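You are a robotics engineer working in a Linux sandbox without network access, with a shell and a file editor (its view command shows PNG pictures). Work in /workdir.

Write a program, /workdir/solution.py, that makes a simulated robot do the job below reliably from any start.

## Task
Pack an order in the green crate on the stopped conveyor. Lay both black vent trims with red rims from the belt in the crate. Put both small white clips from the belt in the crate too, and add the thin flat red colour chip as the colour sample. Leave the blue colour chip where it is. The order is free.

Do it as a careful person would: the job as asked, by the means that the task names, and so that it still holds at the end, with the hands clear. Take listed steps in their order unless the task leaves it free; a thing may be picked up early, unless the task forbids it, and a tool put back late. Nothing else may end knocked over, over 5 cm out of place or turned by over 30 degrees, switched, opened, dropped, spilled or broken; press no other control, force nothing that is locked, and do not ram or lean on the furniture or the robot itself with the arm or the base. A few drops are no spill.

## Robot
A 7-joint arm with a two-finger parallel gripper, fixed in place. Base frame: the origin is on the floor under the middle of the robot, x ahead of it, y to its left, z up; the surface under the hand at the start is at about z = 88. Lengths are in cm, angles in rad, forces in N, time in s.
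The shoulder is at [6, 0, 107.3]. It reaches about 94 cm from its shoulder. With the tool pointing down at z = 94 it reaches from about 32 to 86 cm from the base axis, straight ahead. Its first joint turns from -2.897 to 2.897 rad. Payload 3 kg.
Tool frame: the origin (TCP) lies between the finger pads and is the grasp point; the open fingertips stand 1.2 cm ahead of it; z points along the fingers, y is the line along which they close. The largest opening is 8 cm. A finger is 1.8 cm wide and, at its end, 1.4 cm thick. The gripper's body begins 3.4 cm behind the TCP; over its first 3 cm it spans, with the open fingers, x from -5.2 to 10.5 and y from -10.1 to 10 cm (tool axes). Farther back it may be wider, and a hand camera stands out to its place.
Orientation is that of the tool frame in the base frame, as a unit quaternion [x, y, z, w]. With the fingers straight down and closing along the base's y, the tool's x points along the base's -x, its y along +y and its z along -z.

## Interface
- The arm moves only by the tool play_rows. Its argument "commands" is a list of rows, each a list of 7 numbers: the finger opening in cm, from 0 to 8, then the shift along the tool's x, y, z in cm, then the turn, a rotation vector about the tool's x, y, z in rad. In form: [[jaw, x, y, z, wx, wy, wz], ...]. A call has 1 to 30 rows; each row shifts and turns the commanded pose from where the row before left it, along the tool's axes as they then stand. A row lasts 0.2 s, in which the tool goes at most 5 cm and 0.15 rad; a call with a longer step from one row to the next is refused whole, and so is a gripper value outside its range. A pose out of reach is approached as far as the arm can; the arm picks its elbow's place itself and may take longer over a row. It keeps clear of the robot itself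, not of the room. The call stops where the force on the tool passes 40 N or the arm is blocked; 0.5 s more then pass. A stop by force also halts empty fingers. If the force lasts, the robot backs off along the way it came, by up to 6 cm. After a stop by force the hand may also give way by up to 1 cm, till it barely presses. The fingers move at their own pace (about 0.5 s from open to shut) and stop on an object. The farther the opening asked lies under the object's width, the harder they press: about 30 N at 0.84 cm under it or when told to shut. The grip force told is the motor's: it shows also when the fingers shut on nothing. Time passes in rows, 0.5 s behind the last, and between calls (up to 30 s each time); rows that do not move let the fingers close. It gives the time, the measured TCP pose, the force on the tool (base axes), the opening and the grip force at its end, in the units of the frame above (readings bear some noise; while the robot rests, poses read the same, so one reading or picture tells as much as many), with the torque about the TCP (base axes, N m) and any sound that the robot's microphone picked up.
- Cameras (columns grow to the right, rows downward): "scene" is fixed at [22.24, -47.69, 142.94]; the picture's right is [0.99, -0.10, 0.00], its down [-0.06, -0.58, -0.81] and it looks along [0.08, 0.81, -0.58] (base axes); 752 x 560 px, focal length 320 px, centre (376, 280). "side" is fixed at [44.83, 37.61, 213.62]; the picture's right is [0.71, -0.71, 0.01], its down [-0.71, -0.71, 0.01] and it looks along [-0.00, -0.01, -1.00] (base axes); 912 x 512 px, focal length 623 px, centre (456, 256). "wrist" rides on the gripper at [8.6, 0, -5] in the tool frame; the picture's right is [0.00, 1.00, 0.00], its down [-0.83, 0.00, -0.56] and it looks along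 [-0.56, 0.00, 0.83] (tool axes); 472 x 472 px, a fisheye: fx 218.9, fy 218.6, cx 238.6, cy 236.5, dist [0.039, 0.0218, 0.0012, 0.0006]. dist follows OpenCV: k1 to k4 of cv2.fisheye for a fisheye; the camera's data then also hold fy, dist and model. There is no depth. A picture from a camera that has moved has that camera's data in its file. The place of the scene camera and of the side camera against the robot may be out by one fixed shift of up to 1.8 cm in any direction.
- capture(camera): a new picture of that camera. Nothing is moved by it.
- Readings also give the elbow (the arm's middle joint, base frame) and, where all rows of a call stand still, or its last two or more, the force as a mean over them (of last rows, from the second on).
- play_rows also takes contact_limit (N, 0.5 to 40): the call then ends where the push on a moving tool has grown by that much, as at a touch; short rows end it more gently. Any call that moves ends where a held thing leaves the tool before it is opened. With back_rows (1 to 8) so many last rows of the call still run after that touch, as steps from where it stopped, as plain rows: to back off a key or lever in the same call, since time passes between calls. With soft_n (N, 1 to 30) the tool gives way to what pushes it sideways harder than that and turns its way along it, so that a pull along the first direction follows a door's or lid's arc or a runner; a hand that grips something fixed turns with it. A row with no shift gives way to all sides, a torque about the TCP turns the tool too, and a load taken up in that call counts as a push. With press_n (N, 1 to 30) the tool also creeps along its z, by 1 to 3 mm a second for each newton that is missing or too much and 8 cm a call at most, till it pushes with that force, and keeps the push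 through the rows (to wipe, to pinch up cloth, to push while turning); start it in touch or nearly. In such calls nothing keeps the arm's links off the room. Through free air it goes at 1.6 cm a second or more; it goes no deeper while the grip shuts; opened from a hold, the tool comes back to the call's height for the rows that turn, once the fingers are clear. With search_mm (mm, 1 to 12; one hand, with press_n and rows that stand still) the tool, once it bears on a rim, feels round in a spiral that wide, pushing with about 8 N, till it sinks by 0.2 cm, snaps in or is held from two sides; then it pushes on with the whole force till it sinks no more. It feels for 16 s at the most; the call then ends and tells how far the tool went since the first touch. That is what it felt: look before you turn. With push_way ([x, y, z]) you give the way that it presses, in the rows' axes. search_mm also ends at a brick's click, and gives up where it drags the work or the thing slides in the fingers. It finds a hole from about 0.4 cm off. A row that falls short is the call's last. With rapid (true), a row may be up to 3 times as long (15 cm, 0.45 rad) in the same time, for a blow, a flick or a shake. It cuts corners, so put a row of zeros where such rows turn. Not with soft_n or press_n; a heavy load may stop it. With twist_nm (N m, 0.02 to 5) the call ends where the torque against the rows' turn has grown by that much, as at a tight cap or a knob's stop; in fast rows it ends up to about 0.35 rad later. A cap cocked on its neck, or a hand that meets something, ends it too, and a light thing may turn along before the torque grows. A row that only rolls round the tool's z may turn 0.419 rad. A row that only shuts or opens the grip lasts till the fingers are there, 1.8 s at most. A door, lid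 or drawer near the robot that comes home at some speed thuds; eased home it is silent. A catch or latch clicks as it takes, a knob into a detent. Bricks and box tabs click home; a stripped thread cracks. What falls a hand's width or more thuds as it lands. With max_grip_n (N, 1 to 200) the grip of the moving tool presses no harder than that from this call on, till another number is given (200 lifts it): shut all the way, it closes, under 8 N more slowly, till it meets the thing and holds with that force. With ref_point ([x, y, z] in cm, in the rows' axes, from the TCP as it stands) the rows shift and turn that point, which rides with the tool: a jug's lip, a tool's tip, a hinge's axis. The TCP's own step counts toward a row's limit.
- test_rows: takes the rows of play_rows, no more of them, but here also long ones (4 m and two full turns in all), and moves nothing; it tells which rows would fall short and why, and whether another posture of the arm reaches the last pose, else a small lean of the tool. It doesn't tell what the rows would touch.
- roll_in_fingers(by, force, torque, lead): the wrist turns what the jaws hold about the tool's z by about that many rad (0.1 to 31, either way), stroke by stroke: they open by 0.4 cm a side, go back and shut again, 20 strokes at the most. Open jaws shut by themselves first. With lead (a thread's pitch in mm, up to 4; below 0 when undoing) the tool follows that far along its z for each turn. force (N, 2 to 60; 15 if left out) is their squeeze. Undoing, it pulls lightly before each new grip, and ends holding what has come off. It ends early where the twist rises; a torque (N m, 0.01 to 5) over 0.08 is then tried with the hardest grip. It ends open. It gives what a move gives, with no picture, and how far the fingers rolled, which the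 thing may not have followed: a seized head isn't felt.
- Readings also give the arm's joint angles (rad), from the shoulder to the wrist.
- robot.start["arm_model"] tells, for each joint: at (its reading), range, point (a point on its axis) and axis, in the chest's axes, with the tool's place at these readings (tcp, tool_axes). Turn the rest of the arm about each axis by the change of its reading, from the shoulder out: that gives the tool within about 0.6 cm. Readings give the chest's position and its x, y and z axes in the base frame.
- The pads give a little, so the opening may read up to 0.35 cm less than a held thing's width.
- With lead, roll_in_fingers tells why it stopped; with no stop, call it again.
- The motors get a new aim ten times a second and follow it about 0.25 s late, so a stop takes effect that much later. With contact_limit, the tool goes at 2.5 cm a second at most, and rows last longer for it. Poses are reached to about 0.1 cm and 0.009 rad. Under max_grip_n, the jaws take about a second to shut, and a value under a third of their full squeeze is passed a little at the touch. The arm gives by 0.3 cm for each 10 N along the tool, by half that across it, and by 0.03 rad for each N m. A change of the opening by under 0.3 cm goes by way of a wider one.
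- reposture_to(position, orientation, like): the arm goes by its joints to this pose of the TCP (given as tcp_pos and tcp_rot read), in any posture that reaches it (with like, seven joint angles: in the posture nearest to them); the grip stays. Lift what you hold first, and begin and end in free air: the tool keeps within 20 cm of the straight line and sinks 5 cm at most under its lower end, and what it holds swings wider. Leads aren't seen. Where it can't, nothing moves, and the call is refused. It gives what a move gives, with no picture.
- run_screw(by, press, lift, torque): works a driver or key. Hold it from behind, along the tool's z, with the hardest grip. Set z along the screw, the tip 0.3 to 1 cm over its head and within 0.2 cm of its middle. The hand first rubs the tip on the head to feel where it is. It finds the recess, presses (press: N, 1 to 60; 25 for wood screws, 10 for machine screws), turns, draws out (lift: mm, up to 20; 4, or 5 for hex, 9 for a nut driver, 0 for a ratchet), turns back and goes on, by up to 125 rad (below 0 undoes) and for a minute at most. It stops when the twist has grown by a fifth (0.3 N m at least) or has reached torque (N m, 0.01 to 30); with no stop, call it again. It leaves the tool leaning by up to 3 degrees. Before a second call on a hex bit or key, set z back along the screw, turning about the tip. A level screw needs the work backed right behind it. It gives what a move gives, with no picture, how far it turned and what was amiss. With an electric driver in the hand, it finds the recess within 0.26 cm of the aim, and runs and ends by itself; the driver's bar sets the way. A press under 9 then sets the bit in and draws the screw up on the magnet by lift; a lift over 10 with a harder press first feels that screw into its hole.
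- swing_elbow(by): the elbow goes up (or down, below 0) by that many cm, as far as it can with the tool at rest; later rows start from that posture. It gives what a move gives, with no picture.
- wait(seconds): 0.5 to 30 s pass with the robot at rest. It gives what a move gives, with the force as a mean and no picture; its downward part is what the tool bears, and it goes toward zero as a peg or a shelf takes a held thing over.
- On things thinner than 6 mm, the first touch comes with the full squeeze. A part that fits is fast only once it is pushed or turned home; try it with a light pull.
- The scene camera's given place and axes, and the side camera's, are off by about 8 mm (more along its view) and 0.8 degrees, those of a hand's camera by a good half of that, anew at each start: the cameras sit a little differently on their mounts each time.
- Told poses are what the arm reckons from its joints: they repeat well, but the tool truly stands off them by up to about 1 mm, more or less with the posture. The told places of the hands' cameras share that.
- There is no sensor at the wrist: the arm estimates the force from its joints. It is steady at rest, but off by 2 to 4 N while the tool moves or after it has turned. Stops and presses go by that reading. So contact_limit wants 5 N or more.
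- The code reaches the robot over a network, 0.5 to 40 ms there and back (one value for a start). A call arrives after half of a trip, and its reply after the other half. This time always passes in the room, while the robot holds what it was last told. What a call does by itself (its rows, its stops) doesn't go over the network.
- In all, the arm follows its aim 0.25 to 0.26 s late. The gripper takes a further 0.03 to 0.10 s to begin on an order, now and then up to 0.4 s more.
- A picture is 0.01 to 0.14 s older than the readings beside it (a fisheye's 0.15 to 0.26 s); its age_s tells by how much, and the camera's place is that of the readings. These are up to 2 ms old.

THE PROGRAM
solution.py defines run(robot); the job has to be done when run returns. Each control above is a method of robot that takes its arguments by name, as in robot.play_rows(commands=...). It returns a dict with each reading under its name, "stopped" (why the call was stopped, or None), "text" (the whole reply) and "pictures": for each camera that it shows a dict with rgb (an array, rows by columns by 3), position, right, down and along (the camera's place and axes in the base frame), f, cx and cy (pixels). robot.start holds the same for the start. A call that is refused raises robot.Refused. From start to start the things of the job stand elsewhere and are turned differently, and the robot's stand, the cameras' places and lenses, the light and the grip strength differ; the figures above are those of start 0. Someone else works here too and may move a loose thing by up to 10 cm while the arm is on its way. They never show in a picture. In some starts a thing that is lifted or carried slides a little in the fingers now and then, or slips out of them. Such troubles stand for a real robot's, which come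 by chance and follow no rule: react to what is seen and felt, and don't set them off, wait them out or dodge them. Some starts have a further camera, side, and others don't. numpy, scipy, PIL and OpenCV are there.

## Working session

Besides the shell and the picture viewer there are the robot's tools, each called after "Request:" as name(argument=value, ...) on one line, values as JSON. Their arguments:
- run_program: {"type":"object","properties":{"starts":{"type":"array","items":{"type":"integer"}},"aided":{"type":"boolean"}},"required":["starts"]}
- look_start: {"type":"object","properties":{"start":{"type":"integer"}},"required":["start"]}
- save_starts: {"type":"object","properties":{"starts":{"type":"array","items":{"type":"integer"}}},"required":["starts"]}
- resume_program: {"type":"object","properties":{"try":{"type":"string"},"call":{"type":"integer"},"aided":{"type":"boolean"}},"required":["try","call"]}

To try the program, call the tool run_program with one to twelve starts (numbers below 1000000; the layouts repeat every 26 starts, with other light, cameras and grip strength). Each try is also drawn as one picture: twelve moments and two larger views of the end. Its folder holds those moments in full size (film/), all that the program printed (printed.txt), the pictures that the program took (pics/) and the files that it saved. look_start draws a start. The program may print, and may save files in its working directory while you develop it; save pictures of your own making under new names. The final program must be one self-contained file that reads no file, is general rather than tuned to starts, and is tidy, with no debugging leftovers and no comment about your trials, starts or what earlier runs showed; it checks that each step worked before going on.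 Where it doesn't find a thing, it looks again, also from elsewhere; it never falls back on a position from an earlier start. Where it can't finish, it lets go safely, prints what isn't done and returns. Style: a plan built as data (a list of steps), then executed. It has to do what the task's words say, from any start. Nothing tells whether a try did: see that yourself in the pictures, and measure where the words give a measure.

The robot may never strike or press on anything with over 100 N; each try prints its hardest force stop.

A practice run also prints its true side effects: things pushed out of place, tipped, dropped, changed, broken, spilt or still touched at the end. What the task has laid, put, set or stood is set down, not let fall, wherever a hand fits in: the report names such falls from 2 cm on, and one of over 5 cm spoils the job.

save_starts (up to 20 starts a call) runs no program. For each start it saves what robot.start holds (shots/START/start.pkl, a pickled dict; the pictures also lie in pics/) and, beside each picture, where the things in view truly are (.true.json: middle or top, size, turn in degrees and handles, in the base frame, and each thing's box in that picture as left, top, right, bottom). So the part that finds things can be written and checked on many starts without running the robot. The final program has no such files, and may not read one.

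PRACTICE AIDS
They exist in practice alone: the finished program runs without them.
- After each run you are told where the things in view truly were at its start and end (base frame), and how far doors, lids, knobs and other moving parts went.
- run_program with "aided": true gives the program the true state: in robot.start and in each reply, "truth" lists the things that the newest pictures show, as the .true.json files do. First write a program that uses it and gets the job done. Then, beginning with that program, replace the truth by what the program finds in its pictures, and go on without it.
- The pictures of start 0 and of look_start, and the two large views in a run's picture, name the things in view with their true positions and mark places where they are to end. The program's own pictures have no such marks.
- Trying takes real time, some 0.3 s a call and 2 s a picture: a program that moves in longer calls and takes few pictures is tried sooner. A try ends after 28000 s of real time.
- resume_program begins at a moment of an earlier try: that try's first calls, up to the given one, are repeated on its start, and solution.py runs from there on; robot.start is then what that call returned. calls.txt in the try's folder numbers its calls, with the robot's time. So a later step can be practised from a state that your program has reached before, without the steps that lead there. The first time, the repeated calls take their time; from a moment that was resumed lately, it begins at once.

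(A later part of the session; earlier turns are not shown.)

```bash
cd /workdir/dev; cat p4_room.py p5_plan.py
```

```text
# ---------------------------------------------------------------- the things to pack
@dataclass(eq=False)
class Kind:
    name: str
    outline: np.ndarray     # convex, counter-clockwise
    height: float
    find: callable          # (view, belt, z) -> poses
    same: float             # sightings nearer together than this are of one thing
    symmetry: float         # a turn by this much leaves it as it is; 0 for a round thing
    grips: list             # (x, y, height, yaw of the tool's x, drawback), in the thing's frame
    by_touch: bool          # whether the fingertips touch down at the grip's height
    leans: tuple            # of the tool, to take it
    wide: float             # finger opening to take it
    loose: float            # and to let it go
    held: tuple             # least and greatest opening at which it is well held


def both_ways(x, y, height, yaw, drawback=0.0):
    return [(x, y, height, yaw, drawback), (x, y, height, yaw + np.pi, drawback)]


# A trim is pinched by its rim. It hangs level only if the fingertips are right down on its plate.
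TRIM = Kind("vent trim", TRIM_OUTLINE, 2.0, find_trims, same=11, symmetry=2 * np.pi,
            grips=both_ways(1.5, -10.42, 1.82, 0.07) + both_ways(0.7, 10.5, 1.82, -0.055, 0.05)
            + both_ways(-5.27, 0.6, 2.42, 1.63, 1.2),
            by_touch=True, leans=(0,), wide=2.6, loose=2.6, held=(1.0, 1.6))
CLIP = Kind("white clip", 1.15 * CLIP_RADIUS * heading(np.arange(8) * np.pi / 4), 2.3, find_clips, same=2, symmetry=0,
            grips=[(0, 0, 1.6, yaw, 0) for yaw in np.arange(18) * np.pi / 9],
            by_touch=False, leans=(0, 0.2, -0.2, 0.4), wide=5.0, loose=2.4, held=(0.4, 2.7))
RED_CHIP = Kind("red chip", CHIP_HALF * [(1, 1), (-1, 1), (-1, -1), (1, -1)], 0.3, partial(find_chips, RED),
                same=5, symmetry=np.pi,
                grips=[grip for y in (0, 1.5, -1.5, 2.6, -2.6)
                       for grip in both_ways(0, y, FINGERTIP, np.pi / 2, 0.1 * abs(y))],
                by_touch=True, leans=(0, 0.12, -0.12, 0.24, -0.24, 0.4), wide=7.4, loose=6.4, held=(4.9, 5.9))
BLUE_CHIP = replace(RED_CHIP, name="blue chip", find=partial(find_chips, BLUE))
KINDS = (TRIM, RED_CHIP, BLUE_CHIP, CLIP)


@dataclass(eq=False)
class Thing:
    kind: Kind
    pose: np.ndarray
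    seen: bool = False      # in the crate, after it was laid there

    @property
    def place(self):
        return self.pose[:2, 3]

    @property
    def top(self):
        return self.pose[2, 3] + self.kind.height

    def corners(self):
        return carried(self.pose, at_height(self.kind.outline, 0))

    def outside(self, xy):
        """How far the points are outside the thing's outline; below 0 within it."""
        corners = self.corners()[:, :2]
        normals = unit((np.roll(corners, -1, 0) - corners) @ turn2(np.pi / 2))
        return (np.asarray(xy)[..., :2] @ normals.T - np.sum(corners * normals, 1)).max(-1)

    def balls(self):
        edge = along_line(np.vstack([self.kind.outline, self.kind.outline[:1]]), 2.0)
        points = carried(self.pose, at_height(np.vstack([edge, self.kind.outline]), 0))
        return np.column_stack([points, np.zeros(len(points))])


# ---------------------------------------------------------------- the hand and the arm
# A stance is (x, y, z, yaw, lean): the tool's place, the heading of its x (the camera's side),
# and by how much the fingers swing from straight down toward that side. The yaw is not wrapped.
UPPER_ARM, FOREARM, WRIST_BACK, WRIST_SIDE = 32.66, 39.28, 20.7, 8.8
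ROLL_MIDDLE, ROLL_HALF = -0.785, 2.86


def fill(low, high, radius):
    """Balls (x, y, z, radius) that fill a box."""
    lines = [np.linspace(a + radius, b - radius, round((b - a) / radius / 1.8)) for a, b in zip(low, high)]
    return np.array([(*centre, radius) for centre in product(*lines)])


HAND = np.vstack([fill((-5.2, -10.2, -8.6), (3.0, 10.2, -3.4), 1.35),           # gripper's body
                  fill((3.0, -2.6, -8.6), (10.7, 2.6, -3.4), 1.35),             # camera
                  [(0, y, -12.5, 3.1) for y in (-3, -6)],                       # handle on the last link
                  [(0, 0, z, 4.5) for z in np.arange(-27, -10, 2.0)]])          # last links


def fingers(opening):
    return np.array([(x, side * (opening / 2 + 0.7), z, 0.7)
                     for x in (-0.2, 0.2) for side in (-1, 1) for z in (0.5, -1.0, -2.5)])


def tool_pose(stance):
    stance = np.asarray(stance, float)
    ahead, down = at_height(heading(stance[..., 3]), 0), np.array([0, 0, -1.0])
    c, s = np.cos(stance[..., 4:]), np.sin(stance[..., 4:])
    x, z = c * ahead - s * down, c * down + s * ahead
    return rigid(stance[..., :3], np.stack([x, np.cross(z, x), z], -1))


def raised(stance, z):
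    stance = np.array(stance, float)
    stance[..., 2] = z
    return stance


def shifted(stances, xy):
    return stances + np.append(xy, [0, 0, 0])


def backed(stance, z):
    """The stance drawn back along the fingers to that height."""
    return shifted(raised(stance, z), (stance[2] - z) * np.tan(stance[4]) * heading(stance[3]))


def between(waypoints, step=1.5):
    """Stances all along a path."""
    legs = [np.linspace(a, b, 2 + int(np.linalg.norm((b - a) * [1, 1, 1, 20, 20]) / step))
            for a, b in zip(waypoints, waypoints[1:])]
    return np.vstack(legs)


def prism_distance(beside, above):
    """Distance to an upright prism, from those to its outline and its top."""
    return np.hypot(np.maximum(beside, 0), np.maximum(above, 0)) + np.minimum(np.maximum(beside, above), 0)


@dataclass
class Room:
    """What is known of the robot's surroundings."""
    shoulder: np.ndarray
    belt: Belt = None
    crate: np.ndarray = None
    rods: list = field(default_factory=list)        # their places along the belt
    things: list = field(default_factory=list)      # on the belt
    packed: list = field(default_factory=list)      # in the crate
    snags: list = field(default_factory=list)       # stances at which something went wrong

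    def with_crate(self, crate):
        """The room after the crate has gone to that pose with all that is in it."""
        motion = crate @ np.linalg.inv(self.crate)
        return replace(self, crate=crate, packed=[replace(t, pose=motion @ t.pose) for t in self.packed])

    def without(self, thing):
        return replace(self, things=[t for t in self.things if t is not thing])

    def on_belt(self, kind):
        return [thing for thing in self.things if thing.kind is kind]

    def in_crate(self, kind):
        return [thing for thing in self.packed if thing.kind is kind]

    def in_crate_frame(self, xy):
        return (np.asarray(xy)[..., :2] - self.crate[:2, 3]) @ self.crate[:2, :2]

    def outside_crate(self, xy):
        return box_distance(self.in_crate_frame(xy), CRATE_HALF - 2) - 2

    def is_credible(self, thing, view):
        """Whether a sighting is of a thing on the belt, and not of a glint on a trim or a rod."""
        if self.outside_crate(thing.place) < 0:
            return False
        if thing.kind is not CLIP:
            return True
        sight = np.linspace(thing.pose[:3, 3], view.place, 30)
        return (all(other.outside(thing.place) > 0 for other in self.on_belt(TRIM)) and
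                replace(self, crate=None).distance(sight, np.inf).min() > 1.5)

    def azimuth(self, xy):
        away = np.asarray(xy)[..., :2] - self.shoulder[:2]
        return np.arctan2(away[..., 1], away[..., 0])

    def unwound(self, stances):
        """The stances with their yaws on the turn that the last joint can reach."""
        stances = np.array(stances, float)
        middle = self.azimuth(stances) + np.pi - ROLL_MIDDLE
        stances[..., 3] = middle + wrap(stances[..., 3] - middle)
        return stances

    def posture(self, stances):
        """The wrist's and the elbow's places with the elbow up, and the reach to spare (in cm)."""
        poses, up = tool_pose(stances), np.array([0, 0, 1.0])
        behind, aim = poses[..., :3, 3] - WRIST_BACK * poses[..., :3, 2], self.shoulder + 35 * up
        for _ in range(3):
            side = square_to(aim - behind, poses[..., :3, 2])
            wrist = behind + WRIST_SIDE * side
            span, way = np.linalg.norm(wrist - self.shoulder, axis=-1, keepdims=True), unit(wrist - self.shoulder)
            out = np.clip((UPPER_ARM ** 2 - FOREARM ** 2 + span ** 2) / (2 * span), -UPPER_ARM, UPPER_ARM)
            elbow = self.shoulder + out * way + np.sqrt(UPPER_ARM ** 2 - out ** 2) * square_to(up, way)
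            aim = elbow + 8 * up
        rough = self.azimuth(stances) + np.pi - stances[..., 3]
        x, y = (np.sum(side * poses[..., :3, axis], -1) for axis in (0, 1))
        roll = rough + wrap(np.arctan2(-y, x) - rough)
        spare = [1.5 * (UPPER_ARM + FOREARM - span[..., 0]), 0.5 * (span[..., 0] - 18.5),
                 7 * (ROLL_HALF - np.abs(roll - ROLL_MIDDLE))]
        return wrist, elbow, np.min(spare, 0)

    def distance(self, points, level):
        """From points to the crate's walls, the rods, and the things that stand higher than level."""
        z, result = points[..., 2], np.full(points.shape[:-1], 50.0)
        across, along = np.moveaxis(self.belt.local(points), -1, 0)
        for rod in self.rods:
            bar = np.hypot(np.maximum(np.maximum(across - ROD_TO, ROD_FROM - across), 0), z - ROD_Z)
            post = np.hypot(across - ROD_FROM, np.maximum(z - POST_TOP, 0))
            result = np.minimum(result, np.hypot(bar, along - rod) - ROD_RADIUS - 0.3)
            result = np.minimum(result, np.hypot(post, along - rod) - np.where(z > ROD_Z - 4, 3.0, ROD_RADIUS))
        low = z < BELT_Z + CRATE_HEIGHT + 12
        if self.crate is not None:
            inner = -box_distance(self.in_crate_frame(points[low]), CRATE_INNER - 1.5) + 1.5
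            beside = np.maximum(self.outside_crate(points[low]), inner + 0.04 * (z[low] - BELT_Z))
            result[low] = np.minimum(result[low], prism_distance(beside, z[low] - BELT_Z - CRATE_HEIGHT))
        for thing in self.things + self.packed:
            if thing.top > level + 0.1:
                low = z < thing.top + 6
                gap = prism_distance(thing.outside(points[low]), z[low] - thing.top)
                result[low] = np.minimum(result[low], gap + 0.6)
        return result

    def margin(self, stances, opening, load=None, level=BELT_Z):
        """For each stance, the least room that is left: round the arm and its load, and in its reach.

        load is a thing posed in the tool's frame; level is the height of what lies under the hand.
        """
        stances = np.asarray(stances, float)
        wrist, elbow, spare = self.posture(stances)
        balls = np.vstack([HAND, fingers(opening)] + ([load.balls()] if load else []))
        points = carried(tool_pose(stances), balls[:, :3])
        forearm = wrist[..., None, :] + (elbow - wrist)[..., None, :] * np.linspace(0, 1, 8)[:, None]
        return np.min([spare, (self.distance(points, level) - balls[:, 3]).min(-1),
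                       (points[..., :len(HAND), 2] - HAND[:, 3]).min(-1) - level,
                       self.distance(forearm, level).min(-1) - 7], 0)


# ---------------------------------------------------------------- planning
CARRY_Z = BELT_Z + CRATE_HEIGHT + 6.0       # a load passes over the crate's rim and under the rods
UNDER_Z = BELT_Z + CRATE_HEIGHT - 1.5       # the gripper's body is over the rim and under the rods
HIGH_Z = POST_TOP + 6.5                     # the hand passes over everything
LEAST, FAIR, AMPLE = 0.3, 1.0, 1.5          # margins


@dataclass
class Approach:
    """A way down from the carrying height, with its margin, and that less its drawbacks."""
    path: list = ()
    margin: float = -np.inf
    merit: float = -np.inf


def best_approach(room, stances, drawbacks, opening, load=None, level=BELT_Z, wanted=AMPLE):
    """Of these stances the best, with a way to it: straight down, or down and sideways under a rod."""
    stances, best = room.unwound(stances), Approach()
    for snag in room.snags:
        drawbacks = drawbacks + 0.4 * (np.linalg.norm((stances - snag) * [1, 1, 0, 3, 3], axis=1) < 1.5)
    margins = room.margin(stances, opening, load, level)
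    if load:
        margins = np.minimum(margins, room.margin(raised(stances, UNDER_Z - 1), opening, load, level))
    bounds = np.minimum(margins, wanted) - drawbacks
    for i in np.argsort(-bounds)[:80]:
        for offset in (0, 1.5, 3, 4.5) if load else (0,):
            if bounds[i] - 0.05 * offset < best.merit + 0.02:
                break
            aside = shifted(stances[i], offset * heading(room.belt.facing + np.pi / 2))
            bend = [raised(aside, UNDER_Z), raised(stances[i], UNDER_Z)] if offset else []
            path = [backed(aside, CARRY_Z), *bend, stances[i]]
            margin = room.margin(between(path), opening, load, level).min()
            merit = min(margin, wanted) - drawbacks[i] - 0.05 * offset
            best = Approach(path, margin, merit) if merit > best.merit else best
    return best


def best_of(approaches):
    return max(approaches, key=lambda approach: approach.merit, default=Approach())


def grip_stance(thing, grip, lean):
    x, y, height, yaw, _ = grip
    dip = FINGERTIP * (np.cos(lean) - 1) + 0.9 * abs(np.sin(lean))
    return np.array([*carried(thing.pose, [(x, y, height + dip)])[0], yaw_of(thing.pose) + yaw, lean])


def in_hand(thing, stance):
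    return Thing(thing.kind, np.linalg.inv(tool_pose(stance)) @ thing.pose)


def plan_grasp(room, thing, sequels=None):
    """The best way to take a thing; sequels tells for each grip how well the thing can then be laid down."""
    kind = thing.kind
    extras = [AMPLE - max(sequel.merit, -10) for sequel in sequels] if sequels else np.zeros(len(kind.grips))
    stances = [grip_stance(thing, grip, lean) for grip in kind.grips for lean in kind.leans]
    drawbacks = [grip[4] + extra + 2 * abs(lean) for grip, extra in zip(kind.grips, extras) for lean in kind.leans]
    return best_approach(room.without(thing), stances, np.array(drawbacks), kind.wide)


def upright_stances(places, yaws, load):
    """Stances at all these places and yaws with the load's underside at z = 0, and its middles and corners."""
    stances = np.array([(*xy, 0, yaw, 0) for xy, yaw in product(places, yaws)])
    stances[:, 2] = -(tool_pose(stances[0]) @ load.pose)[2, 3]
    poses = tool_pose(stances)
    return stances, (poses @ load.pose)[:, :2, 3], carried(poses, load.corners())


def apart(stances, load, things, room_between):
    """For each stance, whether the load's outline there keeps clear of those of the things."""
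    poses, clear = tool_pose(stances) @ load.pose, np.ones(len(stances), bool)
    to_load, shape = np.linalg.inv(poses), Thing(load.kind, np.eye(4))
    for thing in things:
        clear &= shape.outside(carried(to_load, thing.balls()[:, :3])).min(1) > room_between
        clear &= thing.outside(poses[:, :2, 3]) > 0
    return clear


def plan_packing(room, load):
    """The best way to lay a load in the crate: on its floor, or else on the trims that lie there."""
    large, step = load.kind is TRIM, 0.6
    spots = np.array(list(product(*[np.arange(-count, count + 1) * step for count in (CRATE_INNER - 5) // step])))
    lengthwise = round(2 * yaw_of(load.pose) / np.pi + 1) / 2
    squarely, skews = ([lengthwise, lengthwise + 1], 0.02) if large else (np.arange(4) / 2, 0.04)
    yaws = yaw_of(room.crate) + np.pi * np.add.outer(squarely, [0, -skews, skews]).ravel()
    stances, middles, corners = upright_stances(carried(room.crate, at_height(spots, 0))[:, :2], yaws, load)
    ends = carried(tool_pose(stances), [(-5, -10, 0), (-5, 10, 0), (10, 0, 0)])
    free = (np.abs(room.in_crate_frame(np.hstack([corners, ends]))) < CRATE_INNER).all((1, 2))
    if not large:
        free &= apart(stances, load, room.in_crate(CLIP) + room.in_crate(RED_CHIP), 0.2)
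    off_middle = np.abs(room.in_crate_frame(middles)[:, 1])
    trims, choices = room.in_crate(TRIM), []
    if not (large and trims):
        choices.append((BELT_Z + CRATE_FLOOR, free, 0.05 * off_middle if large else 0.4 / (1 + off_middle)))
    if trims:
        drawbacks = 0.04 * np.linalg.norm(middles - trims[-1].place, axis=1) + (0.5 if load.kind is CLIP else 0)
        choices.append((trims[-1].top, free & (trims[-1].outside(middles) < -3.5), drawbacks))
    return best_of(best_approach(room, (stances + [0, 0, level, 0, 0])[fit], drawbacks[fit], load.kind.loose, load,
                                 level, AMPLE if large else FAIR) for level, fit, drawbacks in choices if fit.any())


def trim_packings(room):
    """For each grip on a trim, the best way to lay the trim in the crate."""
    trim = Thing(TRIM, lying(0, 0, 0))
    return [plan_packing(room, in_hand(trim, grip_stance(trim, grip, 0))) for grip in TRIM.grips]


def plan_parking(room, load, near):
    """The best way to lay a load on a free part of the belt, near that place."""
    alongs = room.belt.local([thing.place for thing in room.things] + [room.crate[:2, 3], near])[:, 1]
    places = room.belt.world(np.arange(-18, 19, 3.0)[:, None], np.arange(alongs.min(), alongs.max() + 6, 2.0))
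    yaws = room.belt.facing + np.arange(4) * np.pi / 2
    stances, middles, corners = upright_stances(places.reshape(-1, 2), yaws, load)
    fit = room.belt.holds(corners, 1).all(1) & (room.outside_crate(corners).min(1) > 3)
    fit &= apart(stances, load, room.things, 1)
    if not fit.any():
        return Approach()
    drawbacks = 0.02 * np.linalg.norm(middles - near, axis=1)
    return best_approach(room, (stances + [0, 0, BELT_Z, 0, 0])[fit], drawbacks[fit], load.kind.loose, load)


def plan_route(room, start, goal, opening, load=None):
    """Waypoints from one stance to another: the first of a list of ever wider ways that is clear."""
    need = min(2.3, *room.margin([start, goal], opening, load)) - 0.3
    middle = np.mean([start, goal], 0)
    alongs = room.belt.local([start, goal])[:, 1]
    detours = [[]] + [[np.array([*room.belt.world(across, along), 0, yaw, 0]) for yaw in yaws]
                      for along in (alongs.mean(), alongs.min() + 12, alongs.min() + 25) for across in (0, -10, 10)
                      for yaws in ([middle[3]], [goal[3]], [start[3]], [start[3], goal[3]])]
    routes = [[start, goal]]
    for z in [z for z in (CARRY_Z, CARRY_Z + 2, ROD_Z + 5, HIGH_Z) if z > min(start[2], goal[2]) - 1]:
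        routes += [[start, *raised([*first, *detour, *last], z), goal] for detour in detours
                   for first, last in (([start], [goal]), ([], [goal]), ([start], []))]
    best = Approach()
    for route in routes:
        margin = room.margin(between(route, 2.5), opening, load).min()
        best = best_of([best, Approach(route, margin - need, margin)])
        if margin > need:
            break
    return best


def vantage(room, target, z):
    """A stance at that height from which the hand's camera sees a place on the belt well."""
    back = np.arange(-12, 70, 2.0)
    lean = -np.clip(np.arctan2(back, z + 5 - BELT_Z), 0, 0.45)
    places = target - back[:, None] * heading(room.azimuth(target))
    stances = np.column_stack([at_height(places, z), np.full(len(back), room.azimuth(target) + np.pi), lean])
    merits = np.minimum(room.margin(stances, 8), 4) - 0.02 * np.abs(back + 2)
    return stances[merits.argmax()]


@dataclass
class Haul:
    """Sliding the crate like a drawer, by one wall: that wall's outward direction, and how far."""
    outward: float
    length: float

    def result(self, room):
        return room.with_crate(rigid(at_height(self.length * heading(self.outward), 0), np.eye(3)) @ room.crate)

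    def would_hit(self, room, thing):
        now, then = (state.outside_crate(thing.balls()).min() for state in (room, self.result(room)))
        return then < min(now - 0.5, 1.5)

    def would_shut_in(self, room, thing):
        return plan_grasp(self.result(room), thing).merit < min(plan_grasp(room, thing).merit - 0.1, 0.7)

    def blockers(self, room):
        """The things on the belt that the crate would come too near, for itself or for the hand."""
        return [thing for thing in room.things
                if self.would_hit(room, thing) or (thing.kind is not BLUE_CHIP and self.would_shut_in(room, thing))]

    def approach(self, room):
        """The open fingers' way down beside the wall (within it to pull, outside it to push), and along.

        Leaning fingers would press the rim down and tip the crate, so their stroke is short and rises.
        """
        way, options = heading(self.outward), []
        wall = room.crate[:2, 3] + (np.abs(way @ room.crate[:2, :2]) @ CRATE_HALF) * way
        gap, slack = (-3.2, 1.0) if self.length > 0 else (2.1, -1.2)
        for lean in (0, -0.15, -0.3, -0.45, -0.55) if self.length > 0 else (0,):
            z = BELT_Z + CRATE_HEIGHT - 1.1 - 1.6 * lean        # a leaning hand's camera must clear the rim
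            hook = room.unwound([*(wall + gap * way), z, self.outward, lean])
            length, rise = (min(self.length, 5), 0.9) if lean else (self.length, 0)
            path = [backed(hook, CARRY_Z), hook, raised(shifted(hook, (length + slack) * way), z + rise)]
            margin = replace(room, crate=None).margin(between(path), 8).min()
            options.append(Approach(path, margin, min(margin, FAIR) + lean))
        return best_of(options)


def trims_merit(room):
    """How well the worst placed trim on the belt can be taken and laid in the crate."""
    sequels = trim_packings(room)
    return min([plan_grasp(room, trim, sequels).merit for trim in room.on_belt(TRIM)] + [best_of(sequels).merit])


def plan_haul(room):
    """How to draw the crate out from under the rods so that the trims can be laid in; None if there is no need."""
    best, merit = None, trims_merit(room)
    if merit > FAIR:
        return None
    along = room.belt.local(room.crate[:2, 3])[1]
    lack = max([rod + 10 - along for rod in room.rods if rod < along + 15] + [5])
    for outward in yaw_of(room.crate) + np.arange(4) * np.pi / 2:
        gain = np.sin(outward - room.belt.facing)
        for share in (1, 0.85, 0.7, 0.55) if gain > 0.6 else ():
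            haul = Haul(outward, share * lack / gain)
            after, blockers = haul.result(room), haul.blockers(room)
            drawback = 1 - share + 0.3 * len(blockers)
            allowed = room.belt.holds(after.crate[:2, 3], 8) and all(t.kind is not BLUE_CHIP for t in blockers)
            if allowed and AMPLE - drawback > merit:
                after.things = [thing for thing in after.things if thing not in blockers]
                hauled = min(trims_merit(after), haul.approach(room).margin + 0.5) - drawback
                best, merit = (haul, hauled) if hauled > merit else (best, merit)
    return best
```

```bash
cd /workdir/dev; cat p6_arm.py p7_job.py
```

```text
# ---------------------------------------------------------------- moving
class Trouble(Exception):
    """Something did not work out; the step that met it may be tried anew."""


# Manners of moving: the longest shift and turn of a row, and the push at which the move ends.
FREE = dict(step=4.5, turn=0.13)
LADEN = dict(step=2.6, turn=0.08)
SLOW = dict(step=1.2, turn=0.04)
WARY = dict(step=0.5, turn=0.03, contact_limit=9)
FEELING = dict(step=0.14, turn=0.01, contact_limit=5.5)
HAULING = dict(step=0.5, turn=0.03, contact_limit=28)
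EMPTY = 0.15        # shut fingers that are nearer together than this hold nothing


class Arm:
    def __init__(self, robot):
        self.robot, self.opening = robot, 8.0
        self.shoulder = np.add(robot.start["chest position"], robot.start["arm_model"]["point"][1])
        self._note(robot.start)

    def _note(self, reply):
        self.pose = rigid(reply["tcp_pos"], Rotation.from_quat(reply["tcp_rot"]).as_matrix())
        self.gap, self.elbow = reply["finger_gap"], np.array(reply["elbow"])
        away, (x, y, z) = self.pose[:3, 3] - self.shoulder, self.pose[:3, :3].T
        rough = np.arctan2(away[1], away[0]) + np.pi - reply["joint angles"][6]
        yaw = rough + wrap(np.arctan2(y[0], -y[1]) - rough)
        self.stance = np.array([*self.pose[:3, 3], yaw, np.arctan2(x[2], -z[2])])
        return reply["stopped"]

    def _play(self, rows, **options):
        try:
            return self._note(self.robot.play_rows(commands=np.asarray(rows, float).tolist(), **options))
        except self.robot.Refused as refusal:
            raise Trouble(f"a move was refused ({refusal})") from refusal

    def move(self, goal, step, turn, **options):
        """Goes straight to a stance, gently at both ends; gives the reason if it was stopped."""
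        start, span = self.stance, goal - self.stance
        steps = max(np.linalg.norm(span[:3]) / step, np.abs(span[3:]).sum() / turn)
        ramp = 2 if step > 1 and steps > 0.5 else 0
        calls = int(steps / 27) + 1
        for call in range(calls):
            count = int(steps / calls) + 1 + ramp
            pace = np.minimum(np.minimum(np.arange(1, count + 1), np.arange(count, 0, -1)), ramp + 1)
            shares = (call + np.cumsum(pace) / pace.sum()) / calls
            poses = np.concatenate([[self.pose], tool_pose(start + shares[:, None] * span)])
            deltas = np.linalg.inv(poses[:-1]) @ poses[1:]
            rows = np.column_stack([np.full(count, self.opening), deltas[:, :3, 3],
                                    Rotation.from_matrix(deltas[:, :3, :3]).as_rotvec()])
            stop = self._play(rows, **options)
            if stop:
                return stop
        return None

    def error(self, goal):
        """How far the hand is from a stance, with its turn counted at 10 cm from the tool's axis."""
        return np.linalg.norm((goal - self.stance) * [1, 1, 1, 10, 10])

    def reach(self, goal, manner, within=1.0):
        """Goes to a stance and makes sure that it got there."""
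        for _ in range(3):
            if self.error(goal) < 0.1:
                return
            stop = self.move(goal, **manner)
            if stop and self.error(goal) > within:
                raise Trouble(f"the arm was stopped ({stop.split(';')[0]})")
            if self.error(goal) < within:
                return
        if self.error(goal) > within + 0.3:
            raise Trouble("the arm fell short of its goal")

    def feel_down(self, lowest, expected):
        """Sinks until it touches, and tells whether it did. A touch over the expected height is tried twice."""
        goal = raised(self.stance, lowest)
        touched = self.move(goal, **FEELING)
        if touched and self.stance[2] > expected:
            touched = self.move(goal, **FEELING)
        return bool(touched)

    def grip(self, opening):
        """Sets the fingers; a limit above their strength makes them shut slowly, yet with all their force."""
        self.opening = opening
        for _ in range(3):
            if not self._play([[opening, 0, 0, 0, 0, 0, 0]] * 2, max_grip_n=100):
                return

    def raise_elbow(self, height):
        if self.elbow[2] < height - 1.0:
            with suppress(self.robot.Refused):
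                self._note(self.robot.swing_elbow(by=float(height - self.elbow[2])))

    def picture(self):
        return self.robot.capture(camera="wrist")["pictures"]["wrist"]


# ---------------------------------------------------------------- the job
def in_plain_view(thing, view):
    """Whether the view would have to show the thing, if it were still there."""
    corners = thing.corners()
    around = corners + 1.5 * unit(corners - thing.pose[:3, 3])
    near = np.linalg.norm(thing.place - view.place[:2]) < 0.8 * (view.place[2] - BELT_Z)
    return near and view.sample(view.rgb, around[None])[1].all()


def follow_thing(stance, before, after):
    """The stance carried along with a thing that is seen anew, and how far that takes it."""
    symmetry = before.kind.symmetry
    turn = wrap(yaw_of(after.pose) - yaw_of(before.pose), symmetry) if symmetry else 0.0
    place = after.place + turn2(turn) @ (stance[:2] - before.place)
    moved = np.linalg.norm(place - stance[:2]) + 10 * abs(turn)
    return np.array([*place, stance[2], stance[3] + turn, stance[4]]), moved


def nearest(things, place):
    return min(things, key=lambda thing: np.linalg.norm(thing.place - place), default=None)


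class Packer:
    def __init__(self, robot):
        self.arm, self.start_pictures = Arm(robot), list(robot.start["pictures"].values())
        self.room = Room(self.arm.shoulder)
        self.mount = np.zeros(6)        # correction to the hand camera's told place
        self.views = []                 # those of the first survey
        self.load = None                # what the hand holds, posed in the tool's frame
        self.trail = []                 # the way back out to free air
        self.drawn = []                 # for each haul of the crate, its direction and where the crate stood

    # ------------------------------------------------------------ getting about
    def travel(self, goal):
        self.back_out()
        route = plan_route(self.room, self.arm.stance, goal, self.arm.gap, self.load)
        if route.merit < LEAST and route.margin < 0:
            raise Trouble("there is no clear way")
        for stance in route.path[1:]:
            self.arm.reach(stance, LADEN if self.load else FREE)
        if not self.load:
            self.arm.raise_elbow(self.room.posture(goal)[1][2])

    def follow(self, path, manner=WARY, within=0.3):
        """Goes in among the things, and remembers the way back."""
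        for stance in path:
            self.trail.append(self.arm.stance)
            self.arm.reach(stance, manner, within)

    def back_out(self):
        while self.trail:
            self.arm.reach(self.trail[-1], SLOW if self.load or len(self.trail) > 1 else LADEN)
            self.trail.pop()

    def open_to(self, opening):
        self.back_out()
        self.arm.grip(opening)

    # ------------------------------------------------------------ looking
    def look(self, stance=None):
        if stance is not None:
            self.travel(stance)
        return View(self.arm.picture(), self.mount)

    def look_at(self, place, attempt=0):
        """A view of a place from above; each further attempt is made from somewhere else."""
        return self.look(vantage(self.room, place + min(4 + 3 * attempt, 12 * attempt) * heading(2.4 * attempt), HIGH_Z))

    def look_along(self, alongs, across=0.0):
        if self.room.belt.local(self.arm.stance)[1] > np.mean(alongs):
            alongs = alongs[::-1]
        return [self.look_at(self.room.belt.world(across, along)) for along in alongs]

    def notice(self, views, kinds=KINDS):
        """Brings the list of the things on the belt up to date with these views."""
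        room = self.room
        for kind in kinds:
            sightings = [(view, Thing(kind, pose)) for view in views for pose in kind.find(view, room.belt, BELT_Z)]
            sightings.sort(key=lambda sighting: np.linalg.norm(sighting[0].place - sighting[1].pose[:3, 3]))
            unseen = [thing for thing in room.on_belt(kind) if not any(in_plain_view(thing, view) for view in views)]
            kept = []
            for thing in [thing for view, thing in sightings if room.is_credible(thing, view)] + unseen:
                if all(np.linalg.norm(thing.place - other.place) > kind.same for other in kept):
                    kept.append(thing)
            room.things = [thing for thing in room.things if thing.kind is not kind] + kept

    def notice_crate(self, views):
        """Brings the crate's pose up to date with these views, if they show it clearly."""
        crate, sides = fit_crate(views, self.room.belt, self.room.crate)
        if sides >= 3 and self.room.crate is None:
            self.room.crate = crate
        elif sides >= 3:
            yaw = yaw_of(self.room.crate)
            self.room = self.room.with_crate(lying(*crate[:2, 3], yaw + wrap(yaw_of(crate) - yaw, np.pi)))
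        return sides >= 3

    def look_at_crate(self, first=0):
        for attempt in range(first, first + 4):
            view = self.look_at(self.room.crate[:2, 3], attempt)
            if self.notice_crate([view]):
                return view
        raise Trouble("the crate is not clearly seen")

    def spot_in_crate(self, thing, view):
        """Whether the view shows a packed thing in the crate; if so, its pose is brought up to date."""
        seen = [Thing(thing.kind, pose) for pose in thing.kind.find(view, self.room.belt, thing.pose[2, 3])]
        match = nearest([other for other in seen if self.room.outside_crate(other.place) < -1], thing.place)
        if match is None or np.linalg.norm(match.place - thing.place) > thing.kind.same:
            return False
        thing.pose = match.pose
        return True

    def search(self, kind):
        """The things of a kind on the belt; if none is known, the belt is looked over, and again from elsewhere."""
        for attempt in range(2):
            if not self.room.on_belt(kind):
                self.notice(self.look_along(np.array([-45, -15, 15, 45]) + 14 * attempt, -8 * attempt))
        return self.room.on_belt(kind)

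    # ------------------------------------------------------------ handling
    def choose(self, kind):
        """The thing of a kind to take next: the nearest to the crate, unless it has given trouble."""
        room = self.room
        things = self.search(kind)
        if not things:
            raise Trouble(f"no {kind.name} is seen on the belt")
        return min(things, key=lambda thing: room.outside_crate(thing.place)
                   + 100 * (sum(thing.outside(snag) < 2 for snag in room.snags) // 2))

    def sight(self, thing, stance):
        """The thing as it is now seen from a stance, or None."""
        known = self.room.things
        self.notice([self.look(stance)])
        match = nearest([other for other in self.room.on_belt(thing.kind) if other not in known], thing.place)
        return match if match and np.linalg.norm(match.place - thing.place) < 12 else None

    def hover(self, thing, sequels):
        """Brings the hand over a thing and looks closely; gives the thing as seen, and the stance to take it."""
        for _ in range(4):
            grasp = plan_grasp(self.room, thing, sequels)
            if grasp.margin < LEAST:
                self.room.snags += [np.append(thing.place, [0, 0, 0])] * 2
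                self.notice([self.look_at(thing.place, 1)])
                raise Trouble(f"the {thing.kind.name} cannot be reached")
            seen = self.sight(thing, grasp.path[0]) or self.sight(thing, vantage(self.room, thing.place, CARRY_Z + 8))
            if seen is None:
                self.room = self.room.without(thing)
                raise Trouble(f"the {thing.kind.name} is no longer there")
            (end, moved), thing = follow_thing(grasp.path[-1], thing, seen), seen
            if moved < 1.0:
                self.travel(backed(end, CARRY_Z))
                return thing, end
        raise Trouble(f"the {thing.kind.name}'s place is not clear")

    def take(self, thing, sequels=None):
        """Picks a thing up and makes sure that it is well held."""
        kind, arm = thing.kind, self.arm
        self.open_to(kind.wide)
        thing, end = self.hover(thing, sequels)
        self.room.snags.append(end)
        self.follow([backed(end, end[2] + 3)], LADEN)
        arm.reach(backed(end, end[2] + 0.6) if kind.by_touch else end, WARY, 0.2)
        if kind.by_touch and not (arm.feel_down(end[2] - 0.4, end[2] + 0.15) and abs(arm.stance[2] - end[2]) < 0.2):
            raise Trouble(f"the fingertips did not come down right at the {kind.name}")
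        arm.grip(0.0)
        if not kind.held[0] < arm.gap < kind.held[1]:
            arm.grip(kind.wide)
            raise Trouble(f"the fingers missed the {kind.name}")
        self.room.snags.pop()
        self.load, self.room = in_hand(thing, arm.stance), self.room.without(thing)
        self.back_out()
        self.check_hold()
        if kind is TRIM and self.sag() > 3.2:
            self.room.things.append(self.set_down([end], leeway=9))
            raise Trouble(f"the {kind.name} hung askew")

    def check_hold(self):
        if not self.load.kind.held[0] < self.arm.gap < self.load.kind.held[1]:
            raise Trouble(f"the {self.load.kind.name} has slipped")

    def sag(self):
        """By how much the held trim is seen to hang lower than it would if it were level."""
        level = self.arm.pose @ self.load.pose
        pose, share = fit_trim(self.look(), level, leeway=(0.15, 1.0, 0.1))
        return level[2, 3] - Thing(TRIM, pose).corners()[:, 2].min() if share > 0.25 else np.inf

    def lay(self, approach, leeway=1.6):
        """Carries the load to its place and sets it down there."""
        if approach.margin < LEAST:
            raise Trouble(f"there is no room for the {self.load.kind.name}")
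        self.travel(approach.path[0])
        return self.set_down(approach.path[1:], leeway)

    def set_down(self, path, leeway):
        """Lowers the load till it rests, at most leeway above the path's end; lets go, and gives it as it lies."""
        *way, end = path
        kind, arm = self.load.kind, self.arm
        self.room.snags.append(end)
        self.follow([*way, raised(end, end[2] + leeway)])
        rests = arm.gap > EMPTY and arm.feel_down(end[2] - 5, end[2] + 0.6)
        if arm.gap < EMPTY:
            raise Trouble(f"the {kind.name} has slipped")
        if not rests or arm.stance[2] > end[2] + leeway - 0.2:
            raise Trouble(f"the {kind.name} did not come to rest where it should")
        self.room.snags.pop()
        pose = tool_pose(end) @ self.load.pose
        arm.grip(min(kind.loose, arm.gap + 1.3) if arm.gap < kind.loose else arm.gap + 0.5)
        self.load = None
        return Thing(kind, lying(*pose[:2, 3], yaw_of(pose), pose[2, 3]))

    def note_laid(self, thing):
        """Looks whether a thing that has left the hand at the crate is in it."""
        try:
            view = self.look_at_crate()
        finally:
            (self.room.packed if self.room.outside_crate(thing.place) < 0 else self.room.things).append(thing)
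        if thing in self.room.packed:
            thing.seen = self.spot_in_crate(thing, view)

    def note_loss(self):
        """Looks for a load that has slipped out of the fingers."""
        kind, pose, self.load = self.load.kind, self.arm.pose @ self.load.pose, None
        level = BELT_Z + CRATE_FLOOR + TRIM.height * len(self.room.in_crate(TRIM))
        lost = Thing(kind, lying(*pose[:2, 3], yaw_of(pose), level))
        self.open_to(kind.wide)
        known = len(self.room.on_belt(kind))
        self.notice([self.look_at(lost.place)])
        if len(self.room.on_belt(kind)) <= known and self.room.outside_crate(lost.place) < 0:
            self.note_laid(lost)

    def recover(self):
        """Gets out into free air with an empty hand; a load that is still held goes back on the belt."""
        self.back_out()
        if self.load and self.arm.gap < EMPTY:
            self.note_loss()
        elif self.load:
            place = (self.arm.pose @ self.load.pose)[:2, 3]
            self.room.things.append(self.lay(plan_parking(self.room, self.load, place), leeway=7))
            self.back_out()

    def stroke(self, haul):
        """Slides the crate some way with the open fingers, and looks where it has got to."""
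        approach = haul.approach(self.room)
        if approach.margin < LEAST:
            raise Trouble("the crate's wall cannot be reached")
        (above, hook, end), way = approach.path, heading(haul.outward)
        self.open_to(8.0)
        self.travel(above)
        self.follow([hook])
        self.arm.move(end, **HAULING)
        free = shifted(self.arm.stance, -0.8 * np.sign(haul.length) * way)
        self.trail = [backed(free, CARRY_Z), free]
        self.room = replace(haul, length=(free - hook)[:2] @ way).result(self.room)
        self.look_at_crate()

    def slide_crate(self, outward, goal):
        """Slides the crate by the wall that faces about that way, until it has come to the goal."""
        for _ in range(4):
            outward += wrap(yaw_of(self.room.crate) - outward, np.pi / 2)
            haul = Haul(outward, (goal - self.room.crate[:2, 3]) @ heading(outward))
            if abs(haul.length) < 1.5:
                return
            self.stroke(haul)
        raise Trouble("the crate did not go all the way")

    # ------------------------------------------------------------ the steps of the plan
    def find_conveyor(self, attempt):
        self.arm.reach(raised(self.arm.stance, max(self.arm.stance[2], HIGH_Z)), FREE)
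        views = [View(picture) for picture in self.start_pictures]
        if attempt:
            azimuth = (0, 0.8, -0.8)[attempt % 3]
            place = self.arm.shoulder[:2] + 48 * heading(azimuth)
            self.arm.reach(np.array([*place, HIGH_Z, azimuth + np.pi, 0]), FREE)
            views = [self.look()]
        self.room.belt, score = find_belt(views, np.radians(np.arange(-100, 100, 1.5)), 0.5)
        if score < 0.15:
            raise Trouble("the conveyor is not seen")

    def interpret(self, kinds):
        """Takes the belt, the rods, the crate and these kinds of things from the views of the survey."""
        room = self.room
        room.belt = find_belt(self.views, room.belt.facing + np.radians(np.arange(-3, 3.1, 0.25)), 0.25)[0]
        room.rods = find_rods(self.views, room.belt)
        if not self.notice_crate(self.views):
            raise Trouble("the crate is not clearly seen")
        self.notice(self.views, kinds)

    def survey(self, attempt):
        self.views += self.look_along(np.array([-62, -36, -8, 22, 52]) + 7 * attempt, -4 * attempt)
        self.interpret((RED_CHIP, BLUE_CHIP))
        if not self.room.things:
            raise Trouble("no colour chip is seen")

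    def calibrate(self, attempt):
        """Finds how the hand's camera sits, from a chip seen from several sides."""
        room, views = self.room, []
        chips = sorted(room.things, key=lambda chip: abs(np.linalg.norm(chip.place - room.shoulder[:2]) - 55))
        place = chips[attempt % len(chips)].place
        for turn, z in ((1.7, 106), (3.1, 110), (4.5, 105), (5.7, 108)):
            yaw = room.azimuth(place) + turn
            stances = np.array([(*(place - back * heading(room.azimuth(place)) - 2 * heading(yaw)), z, yaw, 0)
                                for back in (0, 3, -3, 6, -6, 9, 12, 15)])
            clear = room.margin(stances, 8) > 3
            views += [self.look(stances[clear][0])] if clear.any() else []
        mount, misfit = fit_mount(self.views + views, room.belt)
        if misfit > 1.5:
            raise Trouble("the chip's sightings do not agree")
        self.mount = mount

    def take_stock(self, attempt):
        along = self.room.belt.local(self.room.crate[:2, 3])[1]
        self.views += self.look_along([along + 12 + 5 * attempt], -6) + [self.look_at(self.room.crate[:2, 3], attempt)]
        for view in self.views:
            view.remount(self.mount)
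        self.interpret(KINDS)
        self.search(TRIM)

    def draw_crate_out(self, attempt):
        """Where a rod bars the way into the crate, draws the crate out from under it, clearing its way first."""
        haul = plan_haul(self.room)
        if haul is None:
            return
        for blocker in haul.blockers(self.room):
            self.take(nearest(self.room.on_belt(blocker.kind), blocker.place) or blocker)
            parked = self.lay(plan_parking(haul.result(self.room), self.load, blocker.place))
            self.room.things.append(parked)
        self.notice([self.look_at(self.room.crate[:2, 3] + (haul.length + 20) * heading(haul.outward))])
        if any(haul.would_hit(self.room, thing) for thing in self.room.things):
            raise Trouble("the crate's way is not clear")
        self.drawn.append((haul.outward, self.room.crate[:2, 3]))
        self.slide_crate(haul.outward, haul.result(self.room).crate[:2, 3])

    def pack(self, kind, count, attempt):
        """Lays things of a kind in the crate until that many are in it."""
        while len(self.room.in_crate(kind)) < count:
            if attempt > 1:
                self.look_at_crate(attempt)
            self.take(self.choose(kind), trim_packings(self.room) if kind is TRIM else None)
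            self.note_laid(self.lay(plan_packing(self.room, self.load)))

    def check_order(self, attempt):
        """Looks again for what has not yet been seen in the crate; what is on the belt instead is yet to pack."""
        for turn in range(1, 4):
            if not all(thing.seen for thing in self.room.packed):
                view = self.look_at_crate(turn)
                for thing in self.room.packed:
                    thing.seen = thing.seen or self.spot_in_crate(thing, view)
        for kind, count in ORDER:
            unseen = [thing for thing in self.room.in_crate(kind) if not thing.seen]
            strays = unseen[:len(self.search(kind))] if unseen else []
            self.room.packed = [thing for thing in self.room.packed if thing not in strays]
            self.pack(kind, count, 0)

    def push_crate_back(self, attempt):
        while self.drawn:
            self.look_at_crate(attempt)
            self.slide_crate(*self.drawn[-1])
            self.drawn.pop()

    def withdraw(self, attempt):
        if self.arm.stance[2] < HIGH_Z - 1:
            self.travel(vantage(self.room, self.arm.stance[:2], HIGH_Z))


@dataclass
class Step:
    what: str
    action: callable
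    arguments: tuple = ()
    attempts: int = 3
    vital: bool = False     # the later steps cannot do without it


ORDER = ((TRIM, 2), (RED_CHIP, 1), (CLIP, 2))
PLAN = [
    Step("find the conveyor", Packer.find_conveyor, attempts=4, vital=True),
    Step("look over the belt", Packer.survey, vital=True),
    Step("calibrate the hand's camera", Packer.calibrate),
    Step("find the crate and the things", Packer.take_stock, vital=True),
    Step("draw the crate clear of the rods", Packer.draw_crate_out, attempts=8),
    Step("lay both vent trims in the crate", Packer.pack, ORDER[0], attempts=10),
    Step("add the red chip", Packer.pack, ORDER[1], attempts=8),
    Step("put both clips in the crate", Packer.pack, ORDER[2], attempts=10),
    Step("check that the whole order is in the crate", Packer.check_order),
    Step("push the crate back to its place", Packer.push_crate_back, attempts=4),
    Step("take the hand clear", Packer.withdraw),
]


def perform(packer, step):
    for attempt in range(step.attempts):
        try:
            packer.recover()
            step.action(packer, *step.arguments, attempt)
            return True
        except Trouble as trouble:
            print(f"{step.what}: {trouble}")
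    return False


def run(robot):
    packer, undone = Packer(robot), []
    for index, step in enumerate(PLAN):
        if not perform(packer, step):
            undone += PLAN[index:] if step.vital else [step]
            if step.vital:
                break
    print("Not done: " + "; ".join(step.what for step in undone) if undone else "The order is packed.")
```

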